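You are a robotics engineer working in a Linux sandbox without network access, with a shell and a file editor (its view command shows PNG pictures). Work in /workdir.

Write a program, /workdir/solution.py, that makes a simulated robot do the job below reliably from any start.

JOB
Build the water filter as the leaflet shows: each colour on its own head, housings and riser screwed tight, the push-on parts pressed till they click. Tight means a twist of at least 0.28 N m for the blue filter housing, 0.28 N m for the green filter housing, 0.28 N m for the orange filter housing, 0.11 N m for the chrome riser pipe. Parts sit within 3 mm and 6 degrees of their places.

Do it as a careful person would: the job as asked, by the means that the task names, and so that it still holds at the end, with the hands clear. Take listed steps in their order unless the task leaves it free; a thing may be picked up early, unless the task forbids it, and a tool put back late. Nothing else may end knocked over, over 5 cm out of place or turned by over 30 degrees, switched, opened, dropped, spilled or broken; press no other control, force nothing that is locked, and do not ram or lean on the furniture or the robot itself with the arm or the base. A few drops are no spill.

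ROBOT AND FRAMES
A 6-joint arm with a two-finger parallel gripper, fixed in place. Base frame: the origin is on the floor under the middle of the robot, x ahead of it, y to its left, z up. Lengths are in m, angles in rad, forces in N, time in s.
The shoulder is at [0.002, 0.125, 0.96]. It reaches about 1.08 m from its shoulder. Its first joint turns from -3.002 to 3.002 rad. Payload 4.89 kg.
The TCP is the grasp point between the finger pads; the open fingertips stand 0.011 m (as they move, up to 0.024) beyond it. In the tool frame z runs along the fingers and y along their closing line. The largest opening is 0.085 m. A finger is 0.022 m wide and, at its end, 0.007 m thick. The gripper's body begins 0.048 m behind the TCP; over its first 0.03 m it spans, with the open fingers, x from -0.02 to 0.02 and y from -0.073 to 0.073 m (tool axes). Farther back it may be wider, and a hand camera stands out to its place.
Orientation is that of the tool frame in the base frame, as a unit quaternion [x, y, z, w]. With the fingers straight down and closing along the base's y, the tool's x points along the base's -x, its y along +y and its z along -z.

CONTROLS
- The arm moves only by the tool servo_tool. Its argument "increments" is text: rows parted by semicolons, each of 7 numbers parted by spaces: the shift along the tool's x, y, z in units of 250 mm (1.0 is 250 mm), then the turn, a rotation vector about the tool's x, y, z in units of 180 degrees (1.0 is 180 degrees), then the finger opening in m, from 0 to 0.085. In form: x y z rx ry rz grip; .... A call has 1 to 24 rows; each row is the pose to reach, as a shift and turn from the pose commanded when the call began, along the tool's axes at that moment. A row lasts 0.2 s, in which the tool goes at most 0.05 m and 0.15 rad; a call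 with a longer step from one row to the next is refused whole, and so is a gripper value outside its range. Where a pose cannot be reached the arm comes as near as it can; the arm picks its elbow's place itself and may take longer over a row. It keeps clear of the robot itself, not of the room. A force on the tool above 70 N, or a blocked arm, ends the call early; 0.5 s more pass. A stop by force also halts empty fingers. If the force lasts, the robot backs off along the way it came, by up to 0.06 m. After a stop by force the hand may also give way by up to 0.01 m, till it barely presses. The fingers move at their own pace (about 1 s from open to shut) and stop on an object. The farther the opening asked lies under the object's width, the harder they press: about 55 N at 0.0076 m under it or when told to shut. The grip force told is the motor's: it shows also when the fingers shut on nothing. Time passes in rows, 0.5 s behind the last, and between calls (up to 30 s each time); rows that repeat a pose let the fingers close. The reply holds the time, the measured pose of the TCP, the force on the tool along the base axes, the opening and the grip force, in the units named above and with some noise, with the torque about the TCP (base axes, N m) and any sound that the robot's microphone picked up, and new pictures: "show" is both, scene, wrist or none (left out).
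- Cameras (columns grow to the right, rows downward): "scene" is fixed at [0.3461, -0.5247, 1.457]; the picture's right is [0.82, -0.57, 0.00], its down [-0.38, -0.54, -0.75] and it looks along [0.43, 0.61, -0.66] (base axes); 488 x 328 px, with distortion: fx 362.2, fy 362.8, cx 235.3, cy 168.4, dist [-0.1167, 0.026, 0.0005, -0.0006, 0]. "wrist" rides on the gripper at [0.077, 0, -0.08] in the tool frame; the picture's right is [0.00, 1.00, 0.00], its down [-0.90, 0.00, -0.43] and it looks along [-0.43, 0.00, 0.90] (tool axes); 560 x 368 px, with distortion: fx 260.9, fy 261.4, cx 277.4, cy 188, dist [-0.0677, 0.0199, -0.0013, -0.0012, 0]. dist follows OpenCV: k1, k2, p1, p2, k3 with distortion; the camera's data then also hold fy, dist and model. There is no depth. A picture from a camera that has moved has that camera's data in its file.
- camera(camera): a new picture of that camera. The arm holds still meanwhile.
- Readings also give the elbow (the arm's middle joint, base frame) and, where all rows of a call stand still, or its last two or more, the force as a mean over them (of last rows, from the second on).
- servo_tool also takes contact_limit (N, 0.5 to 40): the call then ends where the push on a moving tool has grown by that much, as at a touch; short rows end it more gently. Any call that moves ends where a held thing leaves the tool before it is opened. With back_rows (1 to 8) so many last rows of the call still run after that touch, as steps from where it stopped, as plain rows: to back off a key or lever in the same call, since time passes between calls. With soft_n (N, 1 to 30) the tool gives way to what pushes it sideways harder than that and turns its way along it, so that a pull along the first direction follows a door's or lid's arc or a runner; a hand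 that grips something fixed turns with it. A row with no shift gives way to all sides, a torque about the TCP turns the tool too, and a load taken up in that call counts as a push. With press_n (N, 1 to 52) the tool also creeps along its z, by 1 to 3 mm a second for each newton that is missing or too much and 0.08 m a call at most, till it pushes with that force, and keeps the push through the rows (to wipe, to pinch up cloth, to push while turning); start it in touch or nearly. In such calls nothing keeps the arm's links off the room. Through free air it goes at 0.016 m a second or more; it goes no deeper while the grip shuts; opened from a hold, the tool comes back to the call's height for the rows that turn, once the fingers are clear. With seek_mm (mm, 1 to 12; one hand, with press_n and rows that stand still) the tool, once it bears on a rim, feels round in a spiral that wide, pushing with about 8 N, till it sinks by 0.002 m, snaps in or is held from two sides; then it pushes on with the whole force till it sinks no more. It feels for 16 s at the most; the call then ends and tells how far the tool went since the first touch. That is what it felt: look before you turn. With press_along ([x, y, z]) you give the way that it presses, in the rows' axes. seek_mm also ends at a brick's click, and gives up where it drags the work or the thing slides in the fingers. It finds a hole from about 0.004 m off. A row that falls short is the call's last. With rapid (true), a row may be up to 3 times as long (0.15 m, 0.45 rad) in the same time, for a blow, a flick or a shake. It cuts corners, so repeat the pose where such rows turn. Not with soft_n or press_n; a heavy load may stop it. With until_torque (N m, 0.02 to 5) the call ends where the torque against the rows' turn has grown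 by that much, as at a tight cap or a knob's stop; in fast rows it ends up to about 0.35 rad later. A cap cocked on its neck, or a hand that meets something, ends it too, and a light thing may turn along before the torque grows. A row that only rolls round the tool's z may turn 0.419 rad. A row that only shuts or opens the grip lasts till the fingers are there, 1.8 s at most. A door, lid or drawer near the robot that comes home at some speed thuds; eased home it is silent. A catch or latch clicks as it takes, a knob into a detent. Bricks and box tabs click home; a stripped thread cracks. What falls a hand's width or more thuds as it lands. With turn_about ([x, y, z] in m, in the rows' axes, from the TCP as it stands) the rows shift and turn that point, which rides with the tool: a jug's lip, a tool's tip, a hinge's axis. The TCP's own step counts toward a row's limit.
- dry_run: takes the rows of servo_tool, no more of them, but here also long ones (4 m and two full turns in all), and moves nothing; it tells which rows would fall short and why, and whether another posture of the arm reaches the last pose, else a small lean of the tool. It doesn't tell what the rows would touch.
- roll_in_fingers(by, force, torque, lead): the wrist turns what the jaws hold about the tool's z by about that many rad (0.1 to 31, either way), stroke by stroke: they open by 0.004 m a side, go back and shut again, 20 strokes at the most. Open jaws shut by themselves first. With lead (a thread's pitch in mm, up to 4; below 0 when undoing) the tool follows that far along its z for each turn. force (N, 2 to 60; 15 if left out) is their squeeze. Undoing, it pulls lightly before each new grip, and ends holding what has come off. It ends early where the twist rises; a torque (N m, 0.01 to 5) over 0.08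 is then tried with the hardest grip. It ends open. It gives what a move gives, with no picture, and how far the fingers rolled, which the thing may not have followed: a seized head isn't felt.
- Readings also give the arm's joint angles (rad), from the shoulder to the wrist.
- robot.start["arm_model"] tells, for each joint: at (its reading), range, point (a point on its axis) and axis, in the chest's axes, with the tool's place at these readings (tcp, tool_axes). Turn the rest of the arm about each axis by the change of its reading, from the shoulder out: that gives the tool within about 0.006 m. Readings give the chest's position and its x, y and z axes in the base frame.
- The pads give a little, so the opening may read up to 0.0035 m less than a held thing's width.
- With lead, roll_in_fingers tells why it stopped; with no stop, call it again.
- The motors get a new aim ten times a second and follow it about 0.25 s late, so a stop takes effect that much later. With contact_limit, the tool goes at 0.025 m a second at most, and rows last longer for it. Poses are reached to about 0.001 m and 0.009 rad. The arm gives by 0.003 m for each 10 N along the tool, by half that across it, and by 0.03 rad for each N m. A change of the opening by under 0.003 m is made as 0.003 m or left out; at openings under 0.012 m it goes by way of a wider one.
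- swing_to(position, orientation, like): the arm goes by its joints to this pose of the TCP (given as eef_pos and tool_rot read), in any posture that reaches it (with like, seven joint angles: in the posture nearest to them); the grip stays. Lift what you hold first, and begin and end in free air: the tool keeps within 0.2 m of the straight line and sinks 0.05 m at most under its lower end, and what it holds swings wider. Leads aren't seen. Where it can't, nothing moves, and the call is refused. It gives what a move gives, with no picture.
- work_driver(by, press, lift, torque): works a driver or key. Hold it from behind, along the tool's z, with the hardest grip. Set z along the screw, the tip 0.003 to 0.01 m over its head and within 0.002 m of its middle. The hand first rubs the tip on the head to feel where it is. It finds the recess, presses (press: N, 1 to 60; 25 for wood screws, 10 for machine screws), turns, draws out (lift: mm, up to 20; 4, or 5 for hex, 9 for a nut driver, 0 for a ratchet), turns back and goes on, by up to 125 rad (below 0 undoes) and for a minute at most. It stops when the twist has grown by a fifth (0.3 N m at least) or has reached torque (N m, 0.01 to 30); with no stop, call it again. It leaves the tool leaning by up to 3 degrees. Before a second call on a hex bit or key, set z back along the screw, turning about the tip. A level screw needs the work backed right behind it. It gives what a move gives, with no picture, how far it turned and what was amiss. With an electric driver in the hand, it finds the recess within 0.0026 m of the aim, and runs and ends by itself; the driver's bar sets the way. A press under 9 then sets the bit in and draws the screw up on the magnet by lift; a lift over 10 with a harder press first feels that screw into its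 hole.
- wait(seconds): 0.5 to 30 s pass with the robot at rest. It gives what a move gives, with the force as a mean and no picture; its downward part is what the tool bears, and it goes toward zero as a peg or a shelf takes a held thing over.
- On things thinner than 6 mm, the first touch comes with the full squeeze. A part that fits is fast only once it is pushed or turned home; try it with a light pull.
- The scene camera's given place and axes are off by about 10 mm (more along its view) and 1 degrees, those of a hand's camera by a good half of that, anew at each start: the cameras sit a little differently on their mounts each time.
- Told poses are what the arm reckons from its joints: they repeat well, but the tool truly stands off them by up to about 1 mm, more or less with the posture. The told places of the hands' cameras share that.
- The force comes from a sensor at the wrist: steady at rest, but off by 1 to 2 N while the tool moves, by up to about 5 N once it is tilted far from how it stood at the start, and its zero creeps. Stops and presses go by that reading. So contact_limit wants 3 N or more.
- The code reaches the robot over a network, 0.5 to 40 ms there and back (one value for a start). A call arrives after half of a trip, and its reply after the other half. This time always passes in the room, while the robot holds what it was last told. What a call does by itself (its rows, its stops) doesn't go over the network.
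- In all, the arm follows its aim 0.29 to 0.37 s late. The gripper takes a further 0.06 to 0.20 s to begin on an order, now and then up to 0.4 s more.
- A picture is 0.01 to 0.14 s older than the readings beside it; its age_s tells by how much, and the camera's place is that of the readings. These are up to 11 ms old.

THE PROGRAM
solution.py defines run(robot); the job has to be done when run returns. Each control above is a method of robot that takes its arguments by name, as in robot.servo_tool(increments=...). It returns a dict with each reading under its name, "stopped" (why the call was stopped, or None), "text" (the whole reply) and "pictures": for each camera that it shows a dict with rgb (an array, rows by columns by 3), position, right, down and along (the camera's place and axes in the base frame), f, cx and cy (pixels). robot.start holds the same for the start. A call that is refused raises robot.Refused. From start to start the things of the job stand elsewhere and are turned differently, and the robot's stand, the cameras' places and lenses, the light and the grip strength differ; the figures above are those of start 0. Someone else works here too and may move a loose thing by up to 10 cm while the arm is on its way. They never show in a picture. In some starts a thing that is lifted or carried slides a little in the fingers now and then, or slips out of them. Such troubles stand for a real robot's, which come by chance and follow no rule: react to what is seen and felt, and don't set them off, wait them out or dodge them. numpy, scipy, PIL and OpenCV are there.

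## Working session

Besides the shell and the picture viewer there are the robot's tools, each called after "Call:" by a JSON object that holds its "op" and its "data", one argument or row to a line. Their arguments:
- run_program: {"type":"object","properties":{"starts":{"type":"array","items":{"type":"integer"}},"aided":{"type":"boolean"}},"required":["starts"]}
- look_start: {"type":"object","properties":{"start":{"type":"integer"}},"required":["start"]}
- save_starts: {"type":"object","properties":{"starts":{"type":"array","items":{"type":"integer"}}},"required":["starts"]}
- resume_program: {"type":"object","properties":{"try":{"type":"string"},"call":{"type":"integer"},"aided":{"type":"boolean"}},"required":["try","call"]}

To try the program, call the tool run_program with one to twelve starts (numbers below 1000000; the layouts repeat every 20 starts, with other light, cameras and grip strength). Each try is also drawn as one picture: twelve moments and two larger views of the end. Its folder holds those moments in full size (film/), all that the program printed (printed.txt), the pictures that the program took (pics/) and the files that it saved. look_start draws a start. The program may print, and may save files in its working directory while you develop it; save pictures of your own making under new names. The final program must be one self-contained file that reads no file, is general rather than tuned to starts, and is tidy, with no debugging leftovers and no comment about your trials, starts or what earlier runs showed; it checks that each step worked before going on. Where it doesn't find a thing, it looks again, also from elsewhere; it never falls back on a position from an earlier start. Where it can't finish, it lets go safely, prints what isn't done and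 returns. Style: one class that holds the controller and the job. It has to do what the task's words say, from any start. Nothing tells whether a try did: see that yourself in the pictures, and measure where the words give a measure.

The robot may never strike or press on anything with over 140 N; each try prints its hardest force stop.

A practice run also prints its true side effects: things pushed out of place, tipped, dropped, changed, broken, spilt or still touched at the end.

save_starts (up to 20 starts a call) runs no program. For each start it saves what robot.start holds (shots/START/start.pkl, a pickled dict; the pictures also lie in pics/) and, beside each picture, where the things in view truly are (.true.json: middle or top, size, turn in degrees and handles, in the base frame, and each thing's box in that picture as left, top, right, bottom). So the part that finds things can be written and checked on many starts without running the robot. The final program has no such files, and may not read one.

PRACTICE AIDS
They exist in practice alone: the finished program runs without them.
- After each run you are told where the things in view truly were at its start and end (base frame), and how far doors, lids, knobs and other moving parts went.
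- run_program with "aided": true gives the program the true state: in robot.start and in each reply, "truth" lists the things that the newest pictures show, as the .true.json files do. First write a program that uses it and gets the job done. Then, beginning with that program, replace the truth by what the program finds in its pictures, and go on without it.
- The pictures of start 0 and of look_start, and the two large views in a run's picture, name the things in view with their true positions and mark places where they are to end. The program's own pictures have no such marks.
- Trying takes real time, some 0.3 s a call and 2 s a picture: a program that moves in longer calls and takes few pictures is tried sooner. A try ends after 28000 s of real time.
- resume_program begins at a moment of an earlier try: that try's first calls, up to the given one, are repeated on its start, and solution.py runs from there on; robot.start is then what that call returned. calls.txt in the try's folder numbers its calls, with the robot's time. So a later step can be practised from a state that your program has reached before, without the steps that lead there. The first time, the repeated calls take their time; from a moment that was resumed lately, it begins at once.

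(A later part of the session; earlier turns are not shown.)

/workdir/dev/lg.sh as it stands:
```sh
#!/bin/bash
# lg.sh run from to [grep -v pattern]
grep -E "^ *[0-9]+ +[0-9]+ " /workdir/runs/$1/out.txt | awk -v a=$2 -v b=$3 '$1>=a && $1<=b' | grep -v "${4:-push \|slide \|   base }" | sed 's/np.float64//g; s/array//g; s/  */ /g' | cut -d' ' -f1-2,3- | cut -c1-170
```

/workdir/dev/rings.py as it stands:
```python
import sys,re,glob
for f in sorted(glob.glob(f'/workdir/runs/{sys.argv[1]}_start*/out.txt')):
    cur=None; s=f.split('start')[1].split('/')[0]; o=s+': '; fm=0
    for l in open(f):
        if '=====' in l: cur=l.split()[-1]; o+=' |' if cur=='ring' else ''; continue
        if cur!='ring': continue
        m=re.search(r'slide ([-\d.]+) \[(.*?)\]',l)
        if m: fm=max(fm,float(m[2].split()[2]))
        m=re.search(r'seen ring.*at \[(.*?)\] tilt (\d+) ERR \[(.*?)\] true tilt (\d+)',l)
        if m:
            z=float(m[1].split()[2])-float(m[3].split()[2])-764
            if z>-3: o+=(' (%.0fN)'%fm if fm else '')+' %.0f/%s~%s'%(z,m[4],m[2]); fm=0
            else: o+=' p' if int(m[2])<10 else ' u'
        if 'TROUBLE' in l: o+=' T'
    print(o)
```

Call:
{"op": "run_program", "data": {
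  "starts": [2,3,5,7,8,12,13,14,15,17,18,19],
  "aided": true
}}

```text
start 2: the program ran to its end; ended at 2668 s after 1432 calls; force stops 0; side effects: none; picture: runs/029_start2/film.png
truly, at the start (base frame, m): water filter base middle [0.73, 0.25, 0.759], turned -90.0 degrees; black sealing ring middle [0.613, 0.021, 0.75], turned -90.0 degrees; black sealing ring middle [0.612, -0.055, 0.75], turned -90.0 degrees; black sealing ring middle [0.612, -0.131, 0.75], turned -90.0 degrees; sediment cartridge middle [0.606, 0.404, 0.747], turned 154.0 degrees; blue filter housing middle [0.746, 0.576, 0.793], turned -100.0 degrees; red vent cap middle [0.83, 0.098, 0.737], turned 100.0 degrees; carbon cartridge middle [0.657, 0.669, 0.775], turned -100.0 degrees; green filter housing middle [0.732, 0.498, 0.793], turned -100.0 degrees; red vent cap middle [0.747, -0.123, 0.744], turned 176.0 degrees; mineral cartridge middle [0.644, 0.594, 0.775], turned -100.0 degrees; orange filter housing middle [0.76, 0.654, 0.793], turned -100.0 degrees; red vent cap middle [0.747, -0.157, 0.744], turned 0.0 degrees; chrome riser pipe middle [0.773, 0.015, 0.801], turned -90.0 degrees; chrome swivel spout middle [0.797, -0.064, 0.749], turned 71.0 degrees; grey inlet elbow middle [0.799, -0.141, 0.745], turned -43.0 degrees
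truly, at the end (base frame, m): water filter base middle [0.728, 0.25, 0.759], turned -90.0 degrees; black sealing ring middle [0.745, 0.176, 0.764], turned 0.0 degrees; black sealing ring middle [0.744, 0.259, 0.764], turned -179.0 degrees; black sealing ring middle [0.744, 0.343, 0.764], turned -179.0 degrees; sediment cartridge middle [0.744, 0.342, 0.816], turned 179.0 degrees; blue filter housing middle [0.744, 0.342, 0.822], turned -107.0 degrees; red vent cap middle [0.745, 0.176, 0.879], turned 71.0 degrees; carbon cartridge middle [0.744, 0.259, 0.816], turned -99.0 degrees; green filter housing middle [0.744, 0.259, 0.822], turned -108.0 degrees; red vent cap middle [0.744, 0.342, 0.879], turned -139.0 degrees; mineral cartridge middle [0.745, 0.176, 0.816], turned -99.0 degrees; orange filter housing middle [0.745, 0.176, 0.822], turned -90.0 degrees; red vent cap middle [0.744, 0.259, 0.879], turned -89.0 degrees; chrome riser pipe middle [0.725, 0.118, 0.827], turned -81.0 degrees; chrome swivel spout middle [0.702, 0.118, 0.916], turned -89.0 degrees; grey inlet elbow middle [0.686, 0.383, 0.777], turned -90.0 degrees
grey elbow: it slipped out of the fingers; trying again
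chrome spout: it slipped out of the fingers; trying again
the filter is built

start 3: the program ran to its end; ended at 2448 s after 1339 calls; force stops 0; side effects: none; picture: runs/029_start3/film.png
truly, at the start (base frame, m): water filter base middle [0.819, 0.208, 0.759], turned -87.0 degrees; black sealing ring middle [0.668, -0.045, 0.75], turned -84.0 degrees; black sealing ring middle [0.675, -0.12, 0.75], turned -84.0 degrees; black sealing ring middle [0.683, -0.196, 0.75], turned -84.0 degrees; sediment cartridge middle [0.748, 0.442, 0.754], turned -76.0 degrees; blue filter housing middle [0.795, 0.55, 0.793], turned -80.0 degrees; red vent cap middle [0.76, -0.05, 0.744], turned 66.0 degrees; carbon cartridge middle [0.68, 0.607, 0.775], turned -80.0 degrees; green filter housing middle [0.809, 0.473, 0.793], turned -80.0 degrees; red vent cap middle [0.728, -0.129, 0.744], turned 11.0 degrees; mineral cartridge middle [0.693, 0.533, 0.775], turned -80.0 degrees; orange filter housing middle [0.782, 0.628, 0.793], turned -80.0 degrees; red vent cap middle [0.844, -0.143, 0.744], turned -110.0 degrees; chrome riser pipe middle [0.828, -0.035, 0.801], turned -84.0 degrees; chrome swivel spout middle [0.801, -0.094, 0.749], turned 168.0 degrees; grey inlet elbow middle [0.834, -0.18, 0.751], turned -84.0 degrees
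truly, at the end (base frame, m): water filter base middle [0.816, 0.208, 0.759], turned -86.0 degrees; black sealing ring middle [0.832, 0.218, 0.764], turned 6.0 degrees; black sealing ring middle [0.825, 0.3, 0.764], turned 4.0 degrees; black sealing ring middle [0.838, 0.135, 0.764], turned 6.0 degrees; sediment cartridge middle [0.826, 0.301, 0.817], turned -109.0 degrees; blue filter housing middle [0.826, 0.301, 0.822], turned -69.0 degrees; red vent cap middle [0.832, 0.218, 0.879], turned 90.0 degrees; carbon cartridge middle [0.832, 0.218, 0.816], turned -77.0 degrees; green filter housing middle [0.832, 0.218, 0.822], turned -85.0 degrees; red vent cap middle [0.826, 0.301, 0.879], turned 13.0 degrees; mineral cartridge middle [0.837, 0.135, 0.816], turned -77.0 degrees; orange filter housing middle [0.837, 0.135, 0.822], turned -70.0 degrees; red vent cap middle [0.837, 0.135, 0.879], turned -92.0 degrees; chrome riser pipe middle [0.821, 0.076, 0.827], turned -75.0 degrees; chrome swivel spout middle [0.798, 0.074, 0.916], turned -86.0 degrees; grey inlet elbow middle [0.766, 0.338, 0.777], turned -87.0 degrees
the filter is built

start 5: the program ran to its end; ended at 2451 s after 1419 calls; force stops 0; side effects: none; picture: runs/029_start5/film.png
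truly, at the start (base frame, m): water filter base middle [0.855, 0.049, 0.759], turned -88.0 degrees; black sealing ring middle [0.729, -0.193, 0.75], turned -88.0 degrees; black sealing ring middle [0.732, -0.268, 0.75], turned -88.0 degrees; black sealing ring middle [0.735, -0.344, 0.75], turned -88.0 degrees; sediment cartridge middle [0.729, 0.156, 0.747], turned -134.0 degrees; blue filter housing middle [0.863, 0.378, 0.793], turned -86.0 degrees; red vent cap middle [0.839, -0.159, 0.744], turned 119.0 degrees; carbon cartridge middle [0.754, 0.447, 0.775], turned -86.0 degrees; green filter housing middle [0.865, 0.305, 0.764], turned -20.0 degrees; red vent cap middle [0.81, -0.373, 0.744], turned -136.0 degrees; mineral cartridge middle [0.759, 0.371, 0.775], turned -86.0 degrees; orange filter housing middle [0.858, 0.457, 0.793], turned -86.0 degrees; red vent cap middle [0.798, -0.306, 0.744], turned -102.0 degrees; chrome riser pipe middle [0.889, -0.192, 0.801], turned -88.0 degrees; chrome swivel spout middle [0.868, -0.263, 0.772], turned -88.0 degrees; grey inlet elbow middle [0.86, -0.327, 0.745], turned 84.0 degrees
truly, at the end (base frame, m): water filter base middle [0.853, 0.05, 0.759], turned -88.0 degrees; black sealing ring middle [0.872, -0.024, 0.764], turned -177.0 degrees; black sealing ring middle [0.865, 0.143, 0.764], turned 3.0 degrees; black sealing ring middle [0.868, 0.059, 0.764], turned 3.0 degrees; sediment cartridge middle [0.865, 0.142, 0.816], turned -168.0 degrees; blue filter housing middle [0.865, 0.142, 0.822], turned -90.0 degrees; red vent cap middle [0.872, -0.024, 0.879], turned 31.0 degrees; carbon cartridge middle [0.869, 0.059, 0.816], turned -83.0 degrees; green filter housing middle [0.869, 0.059, 0.822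], turned 164.0 degrees; red vent cap middle [0.865, 0.142, 0.879], turned 136.0 degrees; mineral cartridge middle [0.872, -0.024, 0.816], turned -83.0 degrees; orange filter housing middle [0.872, -0.024, 0.822], turned -64.0 degrees; red vent cap middle [0.869, 0.059, 0.879], turned -101.0 degrees; chrome riser pipe middle [0.854, -0.082, 0.827], turned -84.0 degrees; chrome swivel spout middle [0.831, -0.084, 0.916], turned -87.0 degrees; grey inlet elbow middle [0.806, 0.181, 0.777], turned -90.0 degrees
the filter is built

start 7: the program ran to its end; ended at 2522 s after 1440 calls; force stops 0; side effects: none; picture: runs/029_start7/film.png
truly, at the start (base frame, m): water filter base middle [0.662, 0.257, 0.759], turned -94.0 degrees; black sealing ring middle [0.53, 0.016, 0.75], turned -90.0 degrees; black sealing ring middle [0.53, -0.06, 0.75], turned -90.0 degrees; black sealing ring middle [0.53, -0.136, 0.75], turned -90.0 degrees; sediment cartridge middle [0.524, 0.39, 0.747], turned 145.0 degrees; blue filter housing middle [0.656, 0.581, 0.793], turned -90.0 degrees; red vent cap middle [0.536, 0.121, 0.737], turned 26.0 degrees; carbon cartridge middle [0.553, 0.657, 0.775], turned -90.0 degrees; green filter housing middle [0.532, 0.508, 0.793], turned 3.0 degrees; red vent cap middle [0.638, -0.021, 0.744], turned 162.0 degrees; mineral cartridge middle [0.552, 0.581, 0.775], turned -90.0 degrees; orange filter housing middle [0.657, 0.66, 0.793], turned -90.0 degrees; red vent cap middle [0.602, -0.084, 0.744], turned -90.0 degrees; chrome riser pipe middle [0.69, 0.01, 0.801], turned -90.0 degrees; chrome swivel spout middle [0.666, -0.06, 0.772], turned -90.0 degrees; grey inlet elbow middle [0.663, -0.154, 0.745], turned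 17.0 degrees
truly, at the end (base frame, m): water filter base middle [0.661, 0.257, 0.759], turned -94.0 degrees; black sealing ring middle [0.671, 0.182, 0.764], turned 170.0 degrees; black sealing ring middle [0.678, 0.266, 0.764], turned 176.0 degrees; black sealing ring middle [0.684, 0.348, 0.764], turned 177.0 degrees; sediment cartridge middle [0.684, 0.348, 0.816], turned -178.0 degrees; blue filter housing middle [0.684, 0.348, 0.822], turned -104.0 degrees; red vent cap middle [0.671, 0.182, 0.879], turned 20.0 degrees; carbon cartridge middle [0.678, 0.265, 0.816], turned -100.0 degrees; green filter housing middle [0.678, 0.265, 0.822], turned -8.0 degrees; red vent cap middle [0.678, 0.265, 0.879], turned -164.0 degrees; mineral cartridge middle [0.671, 0.182, 0.816], turned -125.0 degrees; orange filter housing middle [0.671, 0.182, 0.822], turned -108.0 degrees; red vent cap middle [0.684, 0.348, 0.879], turned -114.0 degrees; chrome riser pipe middle [0.647, 0.126, 0.827], turned -84.0 degrees; chrome swivel spout middle [0.623, 0.128, 0.916], turned -95.0 degrees; grey inlet elbow middle [0.63, 0.393, 0.777], turned -93.0 degrees
red cap: it is not in the fingers as it should be; trying again
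the filter is built

start 8: the program ran to its end; ended at 2438 s after 1368 calls; force stops 0; side effects: none; picture: runs/029_start8/film.png
truly, at the start (base frame, m): water filter base middle [0.698, 0.05, 0.759], turned -92.0 degrees; black sealing ring middle [0.58, -0.184, 0.75], turned -90.0 degrees; black sealing ring middle [0.58, -0.26, 0.75], turned -90.0 degrees; black sealing ring middle [0.58, -0.336, 0.75], turned -90.0 degrees; sediment cartridge middle [0.722, 0.277, 0.754], turned 162.0 degrees; blue filter housing middle [0.712, 0.36, 0.793], turned -90.0 degrees; red vent cap middle [0.693, -0.153, 0.744], turned 15.0 degrees; carbon cartridge middle [0.608, 0.436, 0.775], turned -90.0 degrees; green filter housing middle [0.552, 0.167, 0.757], turned -163.0 degrees; red vent cap middle [0.652, -0.232, 0.744], turned -90.0 degrees; mineral cartridge middle [0.608, 0.36, 0.775], turned -90.0 degrees; orange filter housing middle [0.712, 0.439, 0.793], turned -90.0 degrees; red vent cap middle [0.689, -0.247, 0.744], turned -81.0 degrees; chrome riser pipe middle [0.74, -0.19, 0.801], turned -90.0 degrees; chrome swivel spout middle [0.712, -0.362, 0.749], turned -3.0 degrees; grey inlet elbow middle [0.761, -0.362, 0.745], turned -180.0 degrees
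truly, at the end (base frame, m): water filter base middle [0.695, 0.051, 0.759], turned -93.0 degrees; black sealing ring middle [0.708, -0.024, 0.764], turned -3.0 degrees; black sealing ring middle [0.712, 0.059, 0.764], turned 178.0 degrees; black sealing ring middle [0.716, 0.142, 0.764], turned -179.0 degrees; sediment cartridge middle [0.716, 0.142, 0.816], turned -144.0 degrees; blue filter housing middle [0.716, 0.142, 0.822], turned -101.0 degrees; red vent cap middle [0.716, 0.142, 0.879], turned -77.0 degrees; carbon cartridge middle [0.712, 0.059, 0.816], turned -93.0 degrees; green filter housing middle [0.712, 0.059, 0.822], turned -176.0 degrees; red vent cap middle [0.712, 0.059, 0.879], turned -94.0 degrees; mineral cartridge middle [0.708, -0.024, 0.816], turned -93.0 degrees; orange filter housing middle [0.708, -0.024, 0.822], turned -101.0 degrees; red vent cap middle [0.708, -0.024, 0.879], turned -85.0 degrees; chrome riser pipe middle [0.685, -0.081, 0.827], turned -88.0 degrees; chrome swivel spout middle [0.661, -0.081, 0.916], turned -91.0 degrees; grey inlet elbow middle [0.66, 0.186, 0.777], turned -94.0 degrees
grey elbow: the fingers did not close on it as they should; trying again
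the filter is built

start 12: the program ran to its end; ended at 1534 s after 1046 calls; force stops 0; side effects: none; picture: runs/029_start12/film.png
truly, at the start (base frame, m): water filter base middle [0.823, 0.146, 0.759], turned -104.0 degrees; black sealing ring middle [0.684, -0.084, 0.75], turned -91.0 degrees; black sealing ring middle [0.683, -0.16, 0.75], turned -91.0 degrees; black sealing ring middle [0.682, -0.236, 0.75], turned -91.0 degrees; sediment cartridge middle [0.656, 0.27, 0.747], turned -164.0 degrees; blue filter housing middle [0.77, 0.477, 0.793], turned -100.0 degrees; red vent cap middle [0.671, 0.021, 0.737], turned 16.0 degrees; carbon cartridge middle [0.681, 0.57, 0.775], turned -100.0 degrees; green filter housing middle [0.756, 0.399, 0.793], turned -100.0 degrees; red vent cap middle [0.745, -0.119, 0.744], turned 177.0 degrees; mineral cartridge middle [0.668, 0.496, 0.775], turned -100.0 degrees; orange filter housing middle [0.784, 0.555, 0.793], turned -100.0 degrees; red vent cap middle [0.809, -0.199, 0.744], turned -60.0 degrees; chrome riser pipe middle [0.844, -0.092, 0.801], turned -91.0 degrees; chrome swivel spout middle [0.856, -0.153, 0.745], turned -65.0 degrees; grey inlet elbow middle [0.751, -0.178, 0.745], turned 84.0 degrees
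truly, at the end (base frame, m): water filter base middle [0.824, 0.145, 0.759], turned -104.0 degrees; black sealing ring middle [0.842, 0.151, 0.764], turned -14.0 degrees; black sealing ring middle [0.862, 0.23, 0.764], turned 166.0 degrees; black sealing ring middle [0.821, 0.07, 0.765], turned -16.0 degrees; sediment cartridge middle [0.656, 0.27, 0.747], turned -164.0 degrees; blue filter housing middle [0.77, 0.477, 0.793], turned -100.0 degrees; red vent cap middle [0.671, 0.021, 0.737], turned 16.0 degrees; carbon cartridge middle [0.681, 0.57, 0.775], turned -100.0 degrees; green filter housing middle [0.756, 0.399, 0.793], turned -100.0 degrees; red vent cap middle [0.745, -0.119, 0.744], turned 177.0 degrees; mineral cartridge middle [0.668, 0.496, 0.775], turned -100.0 degrees; orange filter housing middle [0.784, 0.555, 0.793], turned -100.0 degrees; red vent cap middle [0.809, -0.199, 0.744], turned -60.0 degrees; chrome riser pipe middle [0.844, -0.092, 0.801], turned -91.0 degrees; chrome swivel spout middle [0.856, -0.153, 0.746], turned -65.0 degrees; grey inlet elbow middle [0.815, 0.284, 0.777], turned -102.0 degrees
stopping: the black ring could not be fitted
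not done: black ring, blue cartridge, green cartridge, orange cartridge, chrome riser, blue housing, green housing, orange housing, red cap, red cap, red cap, chrome spout

start 13: the program ran to its end; ended at 2380 s after 1331 calls; force stops 0; side effects: none; picture: runs/029_start13/film.png
truly, at the start (base frame, m): water filter base middle [0.714, 0.135, 0.759], turned -94.0 degrees; black sealing ring middle [0.568, -0.083, 0.75], turned -91.0 degrees; black sealing ring middle [0.568, -0.159, 0.75], turned -91.0 degrees; black sealing ring middle [0.567, -0.235, 0.75], turned -91.0 degrees; sediment cartridge middle [0.573, 0.41, 0.775], turned -97.0 degrees; blue filter housing middle [0.685, 0.473, 0.793], turned -97.0 degrees; red vent cap middle [0.571, 0.015, 0.737], turned -29.0 degrees; carbon cartridge middle [0.591, 0.561, 0.775], turned -97.0 degrees; green filter housing middle [0.675, 0.394, 0.793], turned -97.0 degrees; red vent cap middle [0.638, -0.113, 0.744], turned -91.0 degrees; mineral cartridge middle [0.582, 0.485, 0.775], turned -97.0 degrees; orange filter housing middle [0.695, 0.551, 0.793], turned -97.0 degrees; red vent cap middle [0.639, -0.184, 0.744], turned -91.0 degrees; chrome riser pipe middle [0.728, -0.091, 0.801], turned -91.0 degrees; chrome swivel spout middle [0.704, -0.161, 0.772], turned -91.0 degrees; grey inlet elbow middle [0.71, -0.218, 0.745], turned -26.0 degrees
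truly, at the end (base frame, m): water filter base middle [0.712, 0.136, 0.759], turned -94.0 degrees; black sealing ring middle [0.729, 0.143, 0.764], turned -6.0 degrees; black sealing ring middle [0.735, 0.226, 0.764], turned 179.0 degrees; black sealing ring middle [0.723, 0.061, 0.764], turned -5.0 degrees; sediment cartridge middle [0.734, 0.226, 0.817], turned -101.0 degrees; blue filter housing middle [0.735, 0.226, 0.822], turned -111.0 degrees; red vent cap middle [0.723, 0.061, 0.879], turned -35.0 degrees; carbon cartridge middle [0.729, 0.143, 0.816], turned -102.0 degrees; green filter housing middle [0.729, 0.143, 0.822], turned -111.0 degrees; red vent cap middle [0.729, 0.143, 0.879], turned -94.0 degrees; mineral cartridge middle [0.723, 0.061, 0.816], turned -101.0 degrees; orange filter housing middle [0.723, 0.061, 0.822], turned -110.0 degrees; red vent cap middle [0.735, 0.226, 0.879], turned -94.0 degrees; chrome riser pipe middle [0.699, 0.004, 0.827], turned -84.0 degrees; chrome swivel spout middle [0.675, 0.005, 0.916], turned -92.0 degrees; grey inlet elbow middle [0.68, 0.271, 0.777], turned -93.0 degrees
red cap: it is no longer where it was; trying again
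the filter is built

start 14: the program ran to its end; ended at 2509 s after 1452 calls; force stops 1, the hardest at 70 N; side effects: none; picture: runs/029_start14/film.png
truly, at the start (base frame, m): water filter base middle [0.693, 0.19, 0.759], turned -90.0 degrees; black sealing ring middle [0.585, -0.038, 0.75], turned -89.0 degrees; black sealing ring middle [0.586, -0.114, 0.75], turned -89.0 degrees; black sealing ring middle [0.587, -0.19, 0.75], turned -89.0 degrees; sediment cartridge middle [0.571, 0.325, 0.747], turned 119.0 degrees; blue filter housing middle [0.702, 0.515, 0.793], turned -90.0 degrees; red vent cap middle [0.566, 0.041, 0.737], turned -51.0 degrees; carbon cartridge middle [0.599, 0.592, 0.775], turned -90.0 degrees; green filter housing middle [0.702, 0.436, 0.793], turned -90.0 degrees; red vent cap middle [0.657, -0.085, 0.744], turned -89.0 degrees; mineral cartridge middle [0.598, 0.516, 0.775], turned -90.0 degrees; orange filter housing middle [0.703, 0.594, 0.793], turned -90.0 degrees; red vent cap middle [0.658, -0.137, 0.744], turned -89.0 degrees; chrome riser pipe middle [0.745, -0.042, 0.801], turned -89.0 degrees; chrome swivel spout middle [0.722, -0.112, 0.772], turned -89.0 degrees; grey inlet elbow middle [0.754, -0.167, 0.745], turned 144.0 degrees
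truly, at the end (base frame, m): water filter base middle [0.692, 0.19, 0.759], turned -90.0 degrees; black sealing ring middle [0.708, 0.116, 0.764], turned -179.0 degrees; black sealing ring middle [0.709, 0.199, 0.764], turned -178.0 degrees; black sealing ring middle [0.708, 0.282, 0.764], turned -180.0 degrees; sediment cartridge middle [0.708, 0.282, 0.816], turned 176.0 degrees; blue filter housing middle [0.708, 0.282, 0.822], turned -98.0 degrees; red vent cap middle [0.708, 0.116, 0.879], turned -52.0 degrees; carbon cartridge middle [0.708, 0.199, 0.816], turned -91.0 degrees; green filter housing middle [0.708, 0.199, 0.822], turned -98.0 degrees; red vent cap middle [0.708, 0.199, 0.879], turned -89.0 degrees; mineral cartridge middle [0.708, 0.116, 0.816], turned -90.0 degrees; orange filter housing middle [0.708, 0.116, 0.822], turned -99.0 degrees; red vent cap middle [0.708, 0.282, 0.879], turned -89.0 degrees; chrome riser pipe middle [0.688, 0.058, 0.827], turned -82.0 degrees; chrome swivel spout middle [0.664, 0.058, 0.916], turned -91.0 degrees; grey inlet elbow middle [0.651, 0.323, 0.777], turned -89.0 degrees
the filter is built

start 15: the program ran to its end; ended at 2391 s after 1312 calls; force stops 0; side effects: none; picture: runs/029_start15/film.png
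truly, at the start (base frame, m): water filter base middle [0.812, 0.041, 0.759], turned -88.0 degrees; black sealing ring middle [0.663, -0.193, 0.75], turned -88.0 degrees; black sealing ring middle [0.665, -0.269, 0.75], turned -88.0 degrees; black sealing ring middle [0.668, -0.345, 0.75], turned -88.0 degrees; sediment cartridge middle [0.705, 0.291, 0.754], turned -26.0 degrees; blue filter housing middle [0.798, 0.373, 0.793], turned -93.0 degrees; red vent cap middle [0.674, -0.069, 0.737], turned 139.0 degrees; carbon cartridge middle [0.698, 0.454, 0.775], turned -93.0 degrees; green filter housing middle [0.66, 0.155, 0.757], turned -124.0 degrees; red vent cap middle [0.842, -0.303, 0.744], turned -40.0 degrees; mineral cartridge middle [0.694, 0.378, 0.775], turned -93.0 degrees; orange filter housing middle [0.802, 0.452, 0.793], turned -93.0 degrees; red vent cap middle [0.732, -0.253, 0.744], turned 49.0 degrees; chrome riser pipe middle [0.823, -0.195, 0.801], turned -88.0 degrees; chrome swivel spout middle [0.794, -0.252, 0.745], turned -99.0 degrees; grey inlet elbow middle [0.82, -0.34, 0.751], turned -88.0 degrees
truly, at the end (base frame, m): water filter base middle [0.81, 0.041, 0.759], turned -88.0 degrees; black sealing ring middle [0.828, -0.032, 0.764], turned 180.0 degrees; black sealing ring middle [0.826, 0.051, 0.764], turned -178.0 degrees; black sealing ring middle [0.823, 0.134, 0.764], turned -178.0 degrees; sediment cartridge middle [0.823, 0.134, 0.816], turned -139.0 degrees; blue filter housing middle [0.823, 0.134, 0.822], turned -101.0 degrees; red vent cap middle [0.828, -0.032, 0.879], turned 141.0 degrees; carbon cartridge middle [0.825, 0.051, 0.816], turned -91.0 degrees; green filter housing middle [0.825, 0.051, 0.822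], turned 167.0 degrees; red vent cap middle [0.823, 0.134, 0.879], turned -38.0 degrees; mineral cartridge middle [0.828, -0.032, 0.816], turned -91.0 degrees; orange filter housing middle [0.828, -0.032, 0.822], turned -100.0 degrees; red vent cap middle [0.825, 0.051, 0.879], turned 51.0 degrees; chrome riser pipe middle [0.809, -0.091, 0.827], turned -76.0 degrees; chrome swivel spout middle [0.786, -0.092, 0.916], turned -86.0 degrees; grey inlet elbow middle [0.764, 0.173, 0.777], turned -88.0 degrees
the filter is built

start 17: the program ran to its end; ended at 2381 s after 1393 calls; force stops 0; side effects: none; picture: runs/029_start17/film.png
truly, at the start (base frame, m): water filter base middle [0.766, 0.163, 0.759], turned -91.0 degrees; black sealing ring middle [0.63, -0.084, 0.75], turned -90.0 degrees; black sealing ring middle [0.63, -0.16, 0.75], turned -90.0 degrees; black sealing ring middle [0.63, -0.236, 0.75], turned -90.0 degrees; sediment cartridge middle [0.656, 0.394, 0.754], turned 3.0 degrees; blue filter housing middle [0.752, 0.46, 0.793], turned -91.0 degrees; red vent cap middle [0.7, -0.027, 0.737], turned -72.0 degrees; carbon cartridge middle [0.649, 0.537, 0.775], turned -91.0 degrees; green filter housing middle [0.751, 0.381, 0.793], turned -91.0 degrees; red vent cap middle [0.714, -0.116, 0.744], turned -163.0 degrees; mineral cartridge middle [0.648, 0.461, 0.775], turned -91.0 degrees; orange filter housing middle [0.753, 0.539, 0.793], turned -91.0 degrees; red vent cap middle [0.81, -0.235, 0.744], turned 81.0 degrees; chrome riser pipe middle [0.79, -0.09, 0.801], turned -90.0 degrees; chrome swivel spout middle [0.766, -0.16, 0.772], turned -90.0 degrees; grey inlet elbow middle [0.769, -0.214, 0.745],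 turned -150.0 degrees
truly, at the end (base frame, m): water filter base middle [0.765, 0.164, 0.759], turned -91.0 degrees; black sealing ring middle [0.779, 0.09, 0.764], turned -1.0 degrees; black sealing ring middle [0.783, 0.256, 0.764], turned -33.0 degrees; black sealing ring middle [0.781, 0.173, 0.764], turned 1.0 degrees; sediment cartridge middle [0.783, 0.256, 0.816], turned 14.0 degrees; blue filter housing middle [0.783, 0.256, 0.822], turned -98.0 degrees; red vent cap middle [0.779, 0.09, 0.879], turned -165.0 degrees; carbon cartridge middle [0.781, 0.173, 0.816], turned -92.0 degrees; green filter housing middle [0.781, 0.173, 0.822], turned -99.0 degrees; red vent cap middle [0.781, 0.173, 0.879], turned -156.0 degrees; mineral cartridge middle [0.779, 0.09, 0.816], turned -92.0 degrees; orange filter housing middle [0.779, 0.09, 0.822], turned -101.0 degrees; red vent cap middle [0.783, 0.256, 0.879], turned 75.0 degrees; chrome riser pipe middle [0.758, 0.032, 0.827], turned -78.0 degrees; chrome swivel spout middle [0.734, 0.033, 0.916], turned -92.0 degrees; grey inlet elbow middle [0.726, 0.298, 0.777], turned -91.0 degrees
the filter is built

start 18: the program ran to its end; ended at 2311 s after 1329 calls; force stops 0; side effects: none; picture: runs/029_start18/film.png
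truly, at the start (base frame, m): water filter base middle [0.745, 0.097, 0.759], turned -102.0 degrees; black sealing ring middle [0.679, -0.129, 0.75], turned -90.0 degrees; black sealing ring middle [0.679, -0.205, 0.75], turned -90.0 degrees; black sealing ring middle [0.679, -0.281, 0.75], turned -90.0 degrees; sediment cartridge middle [0.678, 0.311, 0.775], turned 0.0 degrees; blue filter housing middle [0.812, 0.41, 0.793], turned -90.0 degrees; red vent cap middle [0.8, -0.114, 0.744], turned -122.0 degrees; carbon cartridge middle [0.708, 0.486, 0.775], turned -90.0 degrees; green filter housing middle [0.832, 0.322, 0.793], turned 115.0 degrees; red vent cap middle [0.751, -0.178, 0.744], turned -90.0 degrees; mineral cartridge middle [0.708, 0.41, 0.775], turned -90.0 degrees; orange filter housing middle [0.812, 0.489, 0.793], turned -90.0 degrees; red vent cap middle [0.811, -0.258, 0.744], turned -86.0 degrees; chrome riser pipe middle [0.839, -0.136, 0.801], turned -90.0 degrees; chrome swivel spout middle [0.815, -0.206, 0.772], turned -90.0 degrees; grey inlet elbow middle [0.851, -0.257, 0.745], turned 6.0 degrees
truly, at the end (base frame, m): water filter base middle [0.744, 0.096, 0.759], turned -102.0 degrees; black sealing ring middle [0.744, 0.021, 0.764], turned -11.0 degrees; black sealing ring middle [0.778, 0.183, 0.764], turned -9.0 degrees; sediment cartridge middle [0.779, 0.183, 0.816], turned -12.0 degrees; blue filter housing middle [0.779, 0.183, 0.822], turned -111.0 degrees; red vent cap middle [0.744, 0.021, 0.879], turned 165.0 degrees; carbon cartridge middle [0.761, 0.102, 0.816], turned -102.0 degrees; green filter housing middle [0.761, 0.102, 0.822], turned 96.0 degrees; red vent cap middle [0.779, 0.183, 0.879], turned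 -103.0 degrees; mineral cartridge middle [0.744, 0.02, 0.816], turned -102.0 degrees; orange filter housing middle [0.744, 0.021, 0.822], turned -110.0 degrees; red vent cap middle [0.761, 0.102, 0.879], turned -53.0 degrees; chrome riser pipe middle [0.712, -0.032, 0.827], turned -93.0 degrees; chrome swivel spout middle [0.689, -0.027, 0.916], turned -103.0 degrees; grey inlet elbow middle [0.731, 0.235, 0.777], turned -102.0 degrees; black flow knob middle [0.697, 0.072, 0.773], turned 93.0 degrees
the filter is built

start 19: the program ran to its end; ended at 2402 s after 1402 calls; force stops 0; side effects: none; picture: runs/029_start19/film.png
truly, at the start (base frame, m): water filter base middle [0.7, 0.052, 0.759], turned -82.0 degrees; black sealing ring middle [0.58, -0.184, 0.75], turned -90.0 degrees; black sealing ring middle [0.58, -0.26, 0.75], turned -90.0 degrees; black sealing ring middle [0.58, -0.336, 0.75], turned -90.0 degrees; sediment cartridge middle [0.555, 0.208, 0.747], turned -164.0 degrees; blue filter housing middle [0.711, 0.387, 0.793], turned -92.0 degrees; red vent cap middle [0.652, -0.18, 0.744], turned -90.0 degrees; carbon cartridge middle [0.609, 0.466, 0.775], turned -92.0 degrees; green filter housing middle [0.708, 0.308, 0.793], turned -92.0 degrees; red vent cap middle [0.658, -0.216, 0.744], turned 151.0 degrees; mineral cartridge middle [0.607, 0.39, 0.775], turned -92.0 degrees; orange filter housing middle [0.713, 0.466, 0.793], turned -92.0 degrees; red vent cap middle [0.682, -0.286, 0.744], turned -168.0 degrees; chrome riser pipe middle [0.74, -0.19, 0.801], turned -90.0 degrees; chrome swivel spout middle [0.755, -0.277, 0.749], turned -109.0 degrees; grey inlet elbow middle [0.761, -0.36, 0.745],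 turned 175.0 degrees
truly, at the end (base frame, m): water filter base middle [0.699, 0.053, 0.759], turned -82.0 degrees; black sealing ring middle [0.725, -0.018, 0.764], turned -171.0 degrees; black sealing ring middle [0.713, 0.064, 0.764], turned -171.0 degrees; black sealing ring middle [0.702, 0.146, 0.764], turned -171.0 degrees; sediment cartridge middle [0.701, 0.146, 0.816], turned 117.0 degrees; blue filter housing middle [0.701, 0.146, 0.822], turned -93.0 degrees; red vent cap middle [0.713, 0.064, 0.879], turned -82.0 degrees; carbon cartridge middle [0.713, 0.064, 0.816], turned -83.0 degrees; green filter housing middle [0.713, 0.064, 0.822], turned -93.0 degrees; red vent cap middle [0.701, 0.146, 0.879], turned -155.0 degrees; mineral cartridge middle [0.725, -0.018, 0.816], turned -84.0 degrees; orange filter housing middle [0.725, -0.018, 0.822], turned -90.0 degrees; red vent cap middle [0.725, -0.018, 0.879], turned -158.0 degrees; chrome riser pipe middle [0.714, -0.078, 0.827], turned -77.0 degrees; chrome swivel spout middle [0.69, -0.082, 0.916], turned -81.0 degrees; grey inlet elbow middle [0.638, 0.178, 0.777], turned -81.0 degrees
blue cartridge: it is no longer where it was; trying again
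the filter is built
```

```bash
cd /workdir; cp -r src old/src_029; python dev/rings.py 029 | cut -c1-330; grep -n "=====" runs/029_start12/out.txt | tail -2;  dev/lg.sh 029_start12 540 720 "   base " | cut -c1-140 | head -64
```

```text
12:  | p u 10/9~9 (15N) 3/7~3 0/0~2 | p u 8/16~14 (32N) 7/12~9 (22N) 3/6~4 1/1~3 1/1~3 | p u 9/13~13 (22N) 3/4~3 2/1~2 1/0~3 1/1~2 1/0~1 1/0~3 1/0~2 1/0~2 1/0~2
13:  | p u 10/7~7 (10N) 2/2~3 -0/0~3 | p u 10/5~6 (17N) 3/3~1 1/0~2 | p u 9/7~6 (16N) 3/6~2 0/0~2
14:  | p u 10/11~9 (28N) 7/14~13 (27N) 7/14~13 (29N) 7/14~13 (12N) 2/4~1 1/0~3 | p u 8/16~14 (16N) 4/9~4 -0/0~3 | p u 9/14~12 (35N) 7/14~13 (16N) 1/1~1 0/0~2
15:  | p u 8/14~12 (10N) 2/3~4 -0/0~4 | p u 8/12~11 (12N) 1/3~4 -0/0~2 | p u 11/8~7 (13N) 2/5~1 2/0~4
17:  | p u 9/12~12 (8N) 3/3~3 -0/0~2 | p u 11/8~8 (31N) 7/14~14 (24N) 2/3~2 1/1~2 | p u 8/15~13 (19N) 0/1~3 0/0~2
18:  | p u 10/11~11 (24N) 5/11~6 2/0~4 2/0~2 | p u 8/13~12 (31N) 5/10~5 2/0~3 | p u 9/7~5 (9N) 3/3~3 0/0~1
19:  | p u 9/14~12 (15N) 5/5~3 0/2~3 | p u 9/13~13 (19N) 2/4~2 0/0~2 | p u 9/11~11 (31N) 8/9~10 (30N) 6/5~5 (30N) 3/6~3 1/1~1
2:  | p u 8/13~11 (10N) 1/3~3 -0/0~3 | p u 9/9~8 (16N) 1/3~3 1/2~3 | p u 9/8~7 (16N) 2/4~3 1/2~4
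3:  | p u 8/17~15 (11N) 2/2~1 -0/0~2 | p u 11/7~9 (9N) 4/5~4 -0/0~3 | p u 12/1~2 (11N) 2/5~3 -0/0~3
5:  | p u 9/10~10 (13N) 4/1~3 1/1~3 | p u 8/15~15 (15N) 3/6~4 -0/0~2 | p u 11/6~5 (17N) 2/4~3 -0/0~3
7:  | p u 8/14~12 (10N) 1/2~1 -0/0~2 | p u 8/14~12 (33N) 6/12~10 (12N) 1/1~2 0/0~2 | p u 10/11~10 (31N) 8/14~13 (19N) -0/0~2 0/0~2
8:  | p u 9/7~7 (11N) 2/2~1 0/0~2 | p u 10/10~10 (28N) 6/12~5 1/0~1 | p u 10/5~5 (21N) 2/3~1 1/1~1
158: 435  880 ===== 3 black ring
240: 633 1235 ===== 4 black ring
 540 1086 slide 7.1 [-0.9 0.9 11.5]
 541 1088 slide 7.0 [-2.4 0.6 14.9]
 542 1090 slide 6.9 [-3.3 0.5 18.8]
 543 1092 slide 6.2 [-3.6 0.5 19.8]
 544 1095 slide 4.0 [-1.3 1.4 18.8]
 545 1098 slide 2.7 [-0.6 1.1 19.8]
 546 1101 slide 1.6 [-0.9 0.8 21.7]
 558 1125 seen ring [1.18 1.17 1.14 1.14 1.09] at [843 150 767] tilt 4 ERR [ 0.8 0.3 -0.1] true tilt 6 yaw -14.0
 558 1125 offset [0.6 2.6 3.7 0. ] False
 567 1135 slide tamp 7.9 [-0.1 0.2 0. ]
 568 1135 slide tamp 5.9 [-0.1 0.1 0.1]
 569 1136 slide tamp 4.9 [0.1 0.1 0.2]
 570 1138 slide tamp 4.6 [-0.5 0.2 3.7]
 571 1140 slide tamp 3.9 [-0.7 0.1 6.8]
 572 1141 slide tamp 3.5 [0.4 0.1 8.3]
 573 1143 slide tamp 3.5 [ 0.3 0.2 10.6]
 582 1154 slide tamp 8.6 [ 0.1 -0.2 0.4]
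 583 1154 slide tamp 6.5 [-0.1 0.1 0.7]
 584 1155 slide tamp 4.6 [-0. 0. 0.5]
 585 1157 slide tamp 4.1 [-0.3 -0.2 2.4]
 586 1159 slide tamp 3.9 [-1.2 0. 6.6]
 587 1161 slide tamp 3.8 [-2.1 -0.1 8.6]
 588 1163 slide tamp 3.7 [-2.8 -0.2 12.3]
 595 1175 seen ring [1.13 1.13 1.1 1.09 1.08] at [843 150 767] tilt 3 ERR [ 0.9 -0.7 2.3] true tilt 1 yaw -14.0
 595 1175 offset [0.5 3.1 2.7 0. ] True
 604 1186 slide tamp 9.6 [-1.2 0.1 0.8]
 605 1188 slide tamp 7.8 [-0.5 -0. 0.6]
 606 1189 slide tamp 6.0 [-0.2 0.1 0.4]
 607 1191 slide tamp 4.4 [-0.2 -0. 0.8]
 608 1193 slide tamp 4.1 [-0.8 -0.1 3.8]
 609 1195 slide tamp 4.0 [-1.3 -0.3 5.7]
 610 1197 slide tamp 3.8 [-2.4 -0.4 9.1]
 620 1211 slide tamp 8.6 [-0.4 0.3 0. ]
 621 1212 slide tamp 6.3 [ 0.2 0.4 -0.2]
 622 1214 slide tamp 4.8 [-0.2 0.1 0.2]
 623 1216 slide tamp 4.0 [-1.1 0.1 2.9]
 624 1217 slide tamp 3.7 [-1.6 -0.1 5.5]
 625 1220 slide tamp 3.6 [-2.4 -0.1 7.7]
 626 1222 slide tamp 3.5 [-3.2 -0.2 11.1]
 633 1235 seen ring [1.18 1.18 1.14 1.14 1.11] at [843 150 767] tilt 3 ERR [ 0.9 -0.6 1.8] true tilt 1 yaw -14.0
 633 1235 offset [0.5 2.6 2.5 0. ] True
 633 1235 ===== 4 black ring
 639 1246 seen ring [0.99 0.99 0. ] at [ 684 -236 751] tilt 0 ERR [2. 0. 0.9] true tilt 0 yaw -91.0
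 639 1246 offset [335.5 -13.3 0.5 0. ] False
 660 1283 seen ring [0.96 0.96 0. ] at [ 676 -236 750] tilt 24 ERR [ 1.5 -0.2 1.1] true tilt 24 yaw -90.0
 660 1283 offset [338.9 -14. 23.8 0. ] False
 660 1283 plan ((4.8), ([1.8284, 1. , 0. ]), False)
 662 1287 last look [0.94 0.99 0.99 0.99]
 672 1298 grip 0.0064 0.0055 [ 0.1 -0.3 -0.2]
 673 1301 lifted [-0.4 0.2 -0.6]
 680 1321 in hand 0.94 [-0.9 -0.2 -0.4 25.3 28.8 -5. 0. ] at [823 70 800] tilt 2 ERR [ 0.9 -0.1 1.8] true tilt 2 yaw -15.0
 696 1352 seen ring [1.25 1.24 1.22 1.22 1.21] at [822 69 775] tilt 13 ERR [ 1.1 -0.9 1.8] true tilt 13 yaw -15.0
 696 1352 offset [ 0.2 10.5 12.8 0. ] False
 706 1372 slide 10.4 [-4.2 0.8 5.3]
 707 1374 slide 10.3 [-6.2 0.7 9.9]
 708 1377 slide 10.2 [-3.6 0.5 12.8]
 709 1379 slide 10.2 [-4.1 0.5 14.8]
 710 1381 slide 8.7 [-1.2 0.5 15.2]
 711 1384 slide 7.0 [-1.4 0.8 15.4]
 712 1386 slide 5.3 [-1.5 0.6 15.3]
 713 1388 slide 3.8 [-1.9 0.6 15.4]
 714 1391 slide 2.2 [-2.3 0.9 16.5]
 715 1393 slide 2.2 [ 0.8 1.5 19. ]
 716 1395 slide 1.8 [-0.7 1.1 22.2]
```

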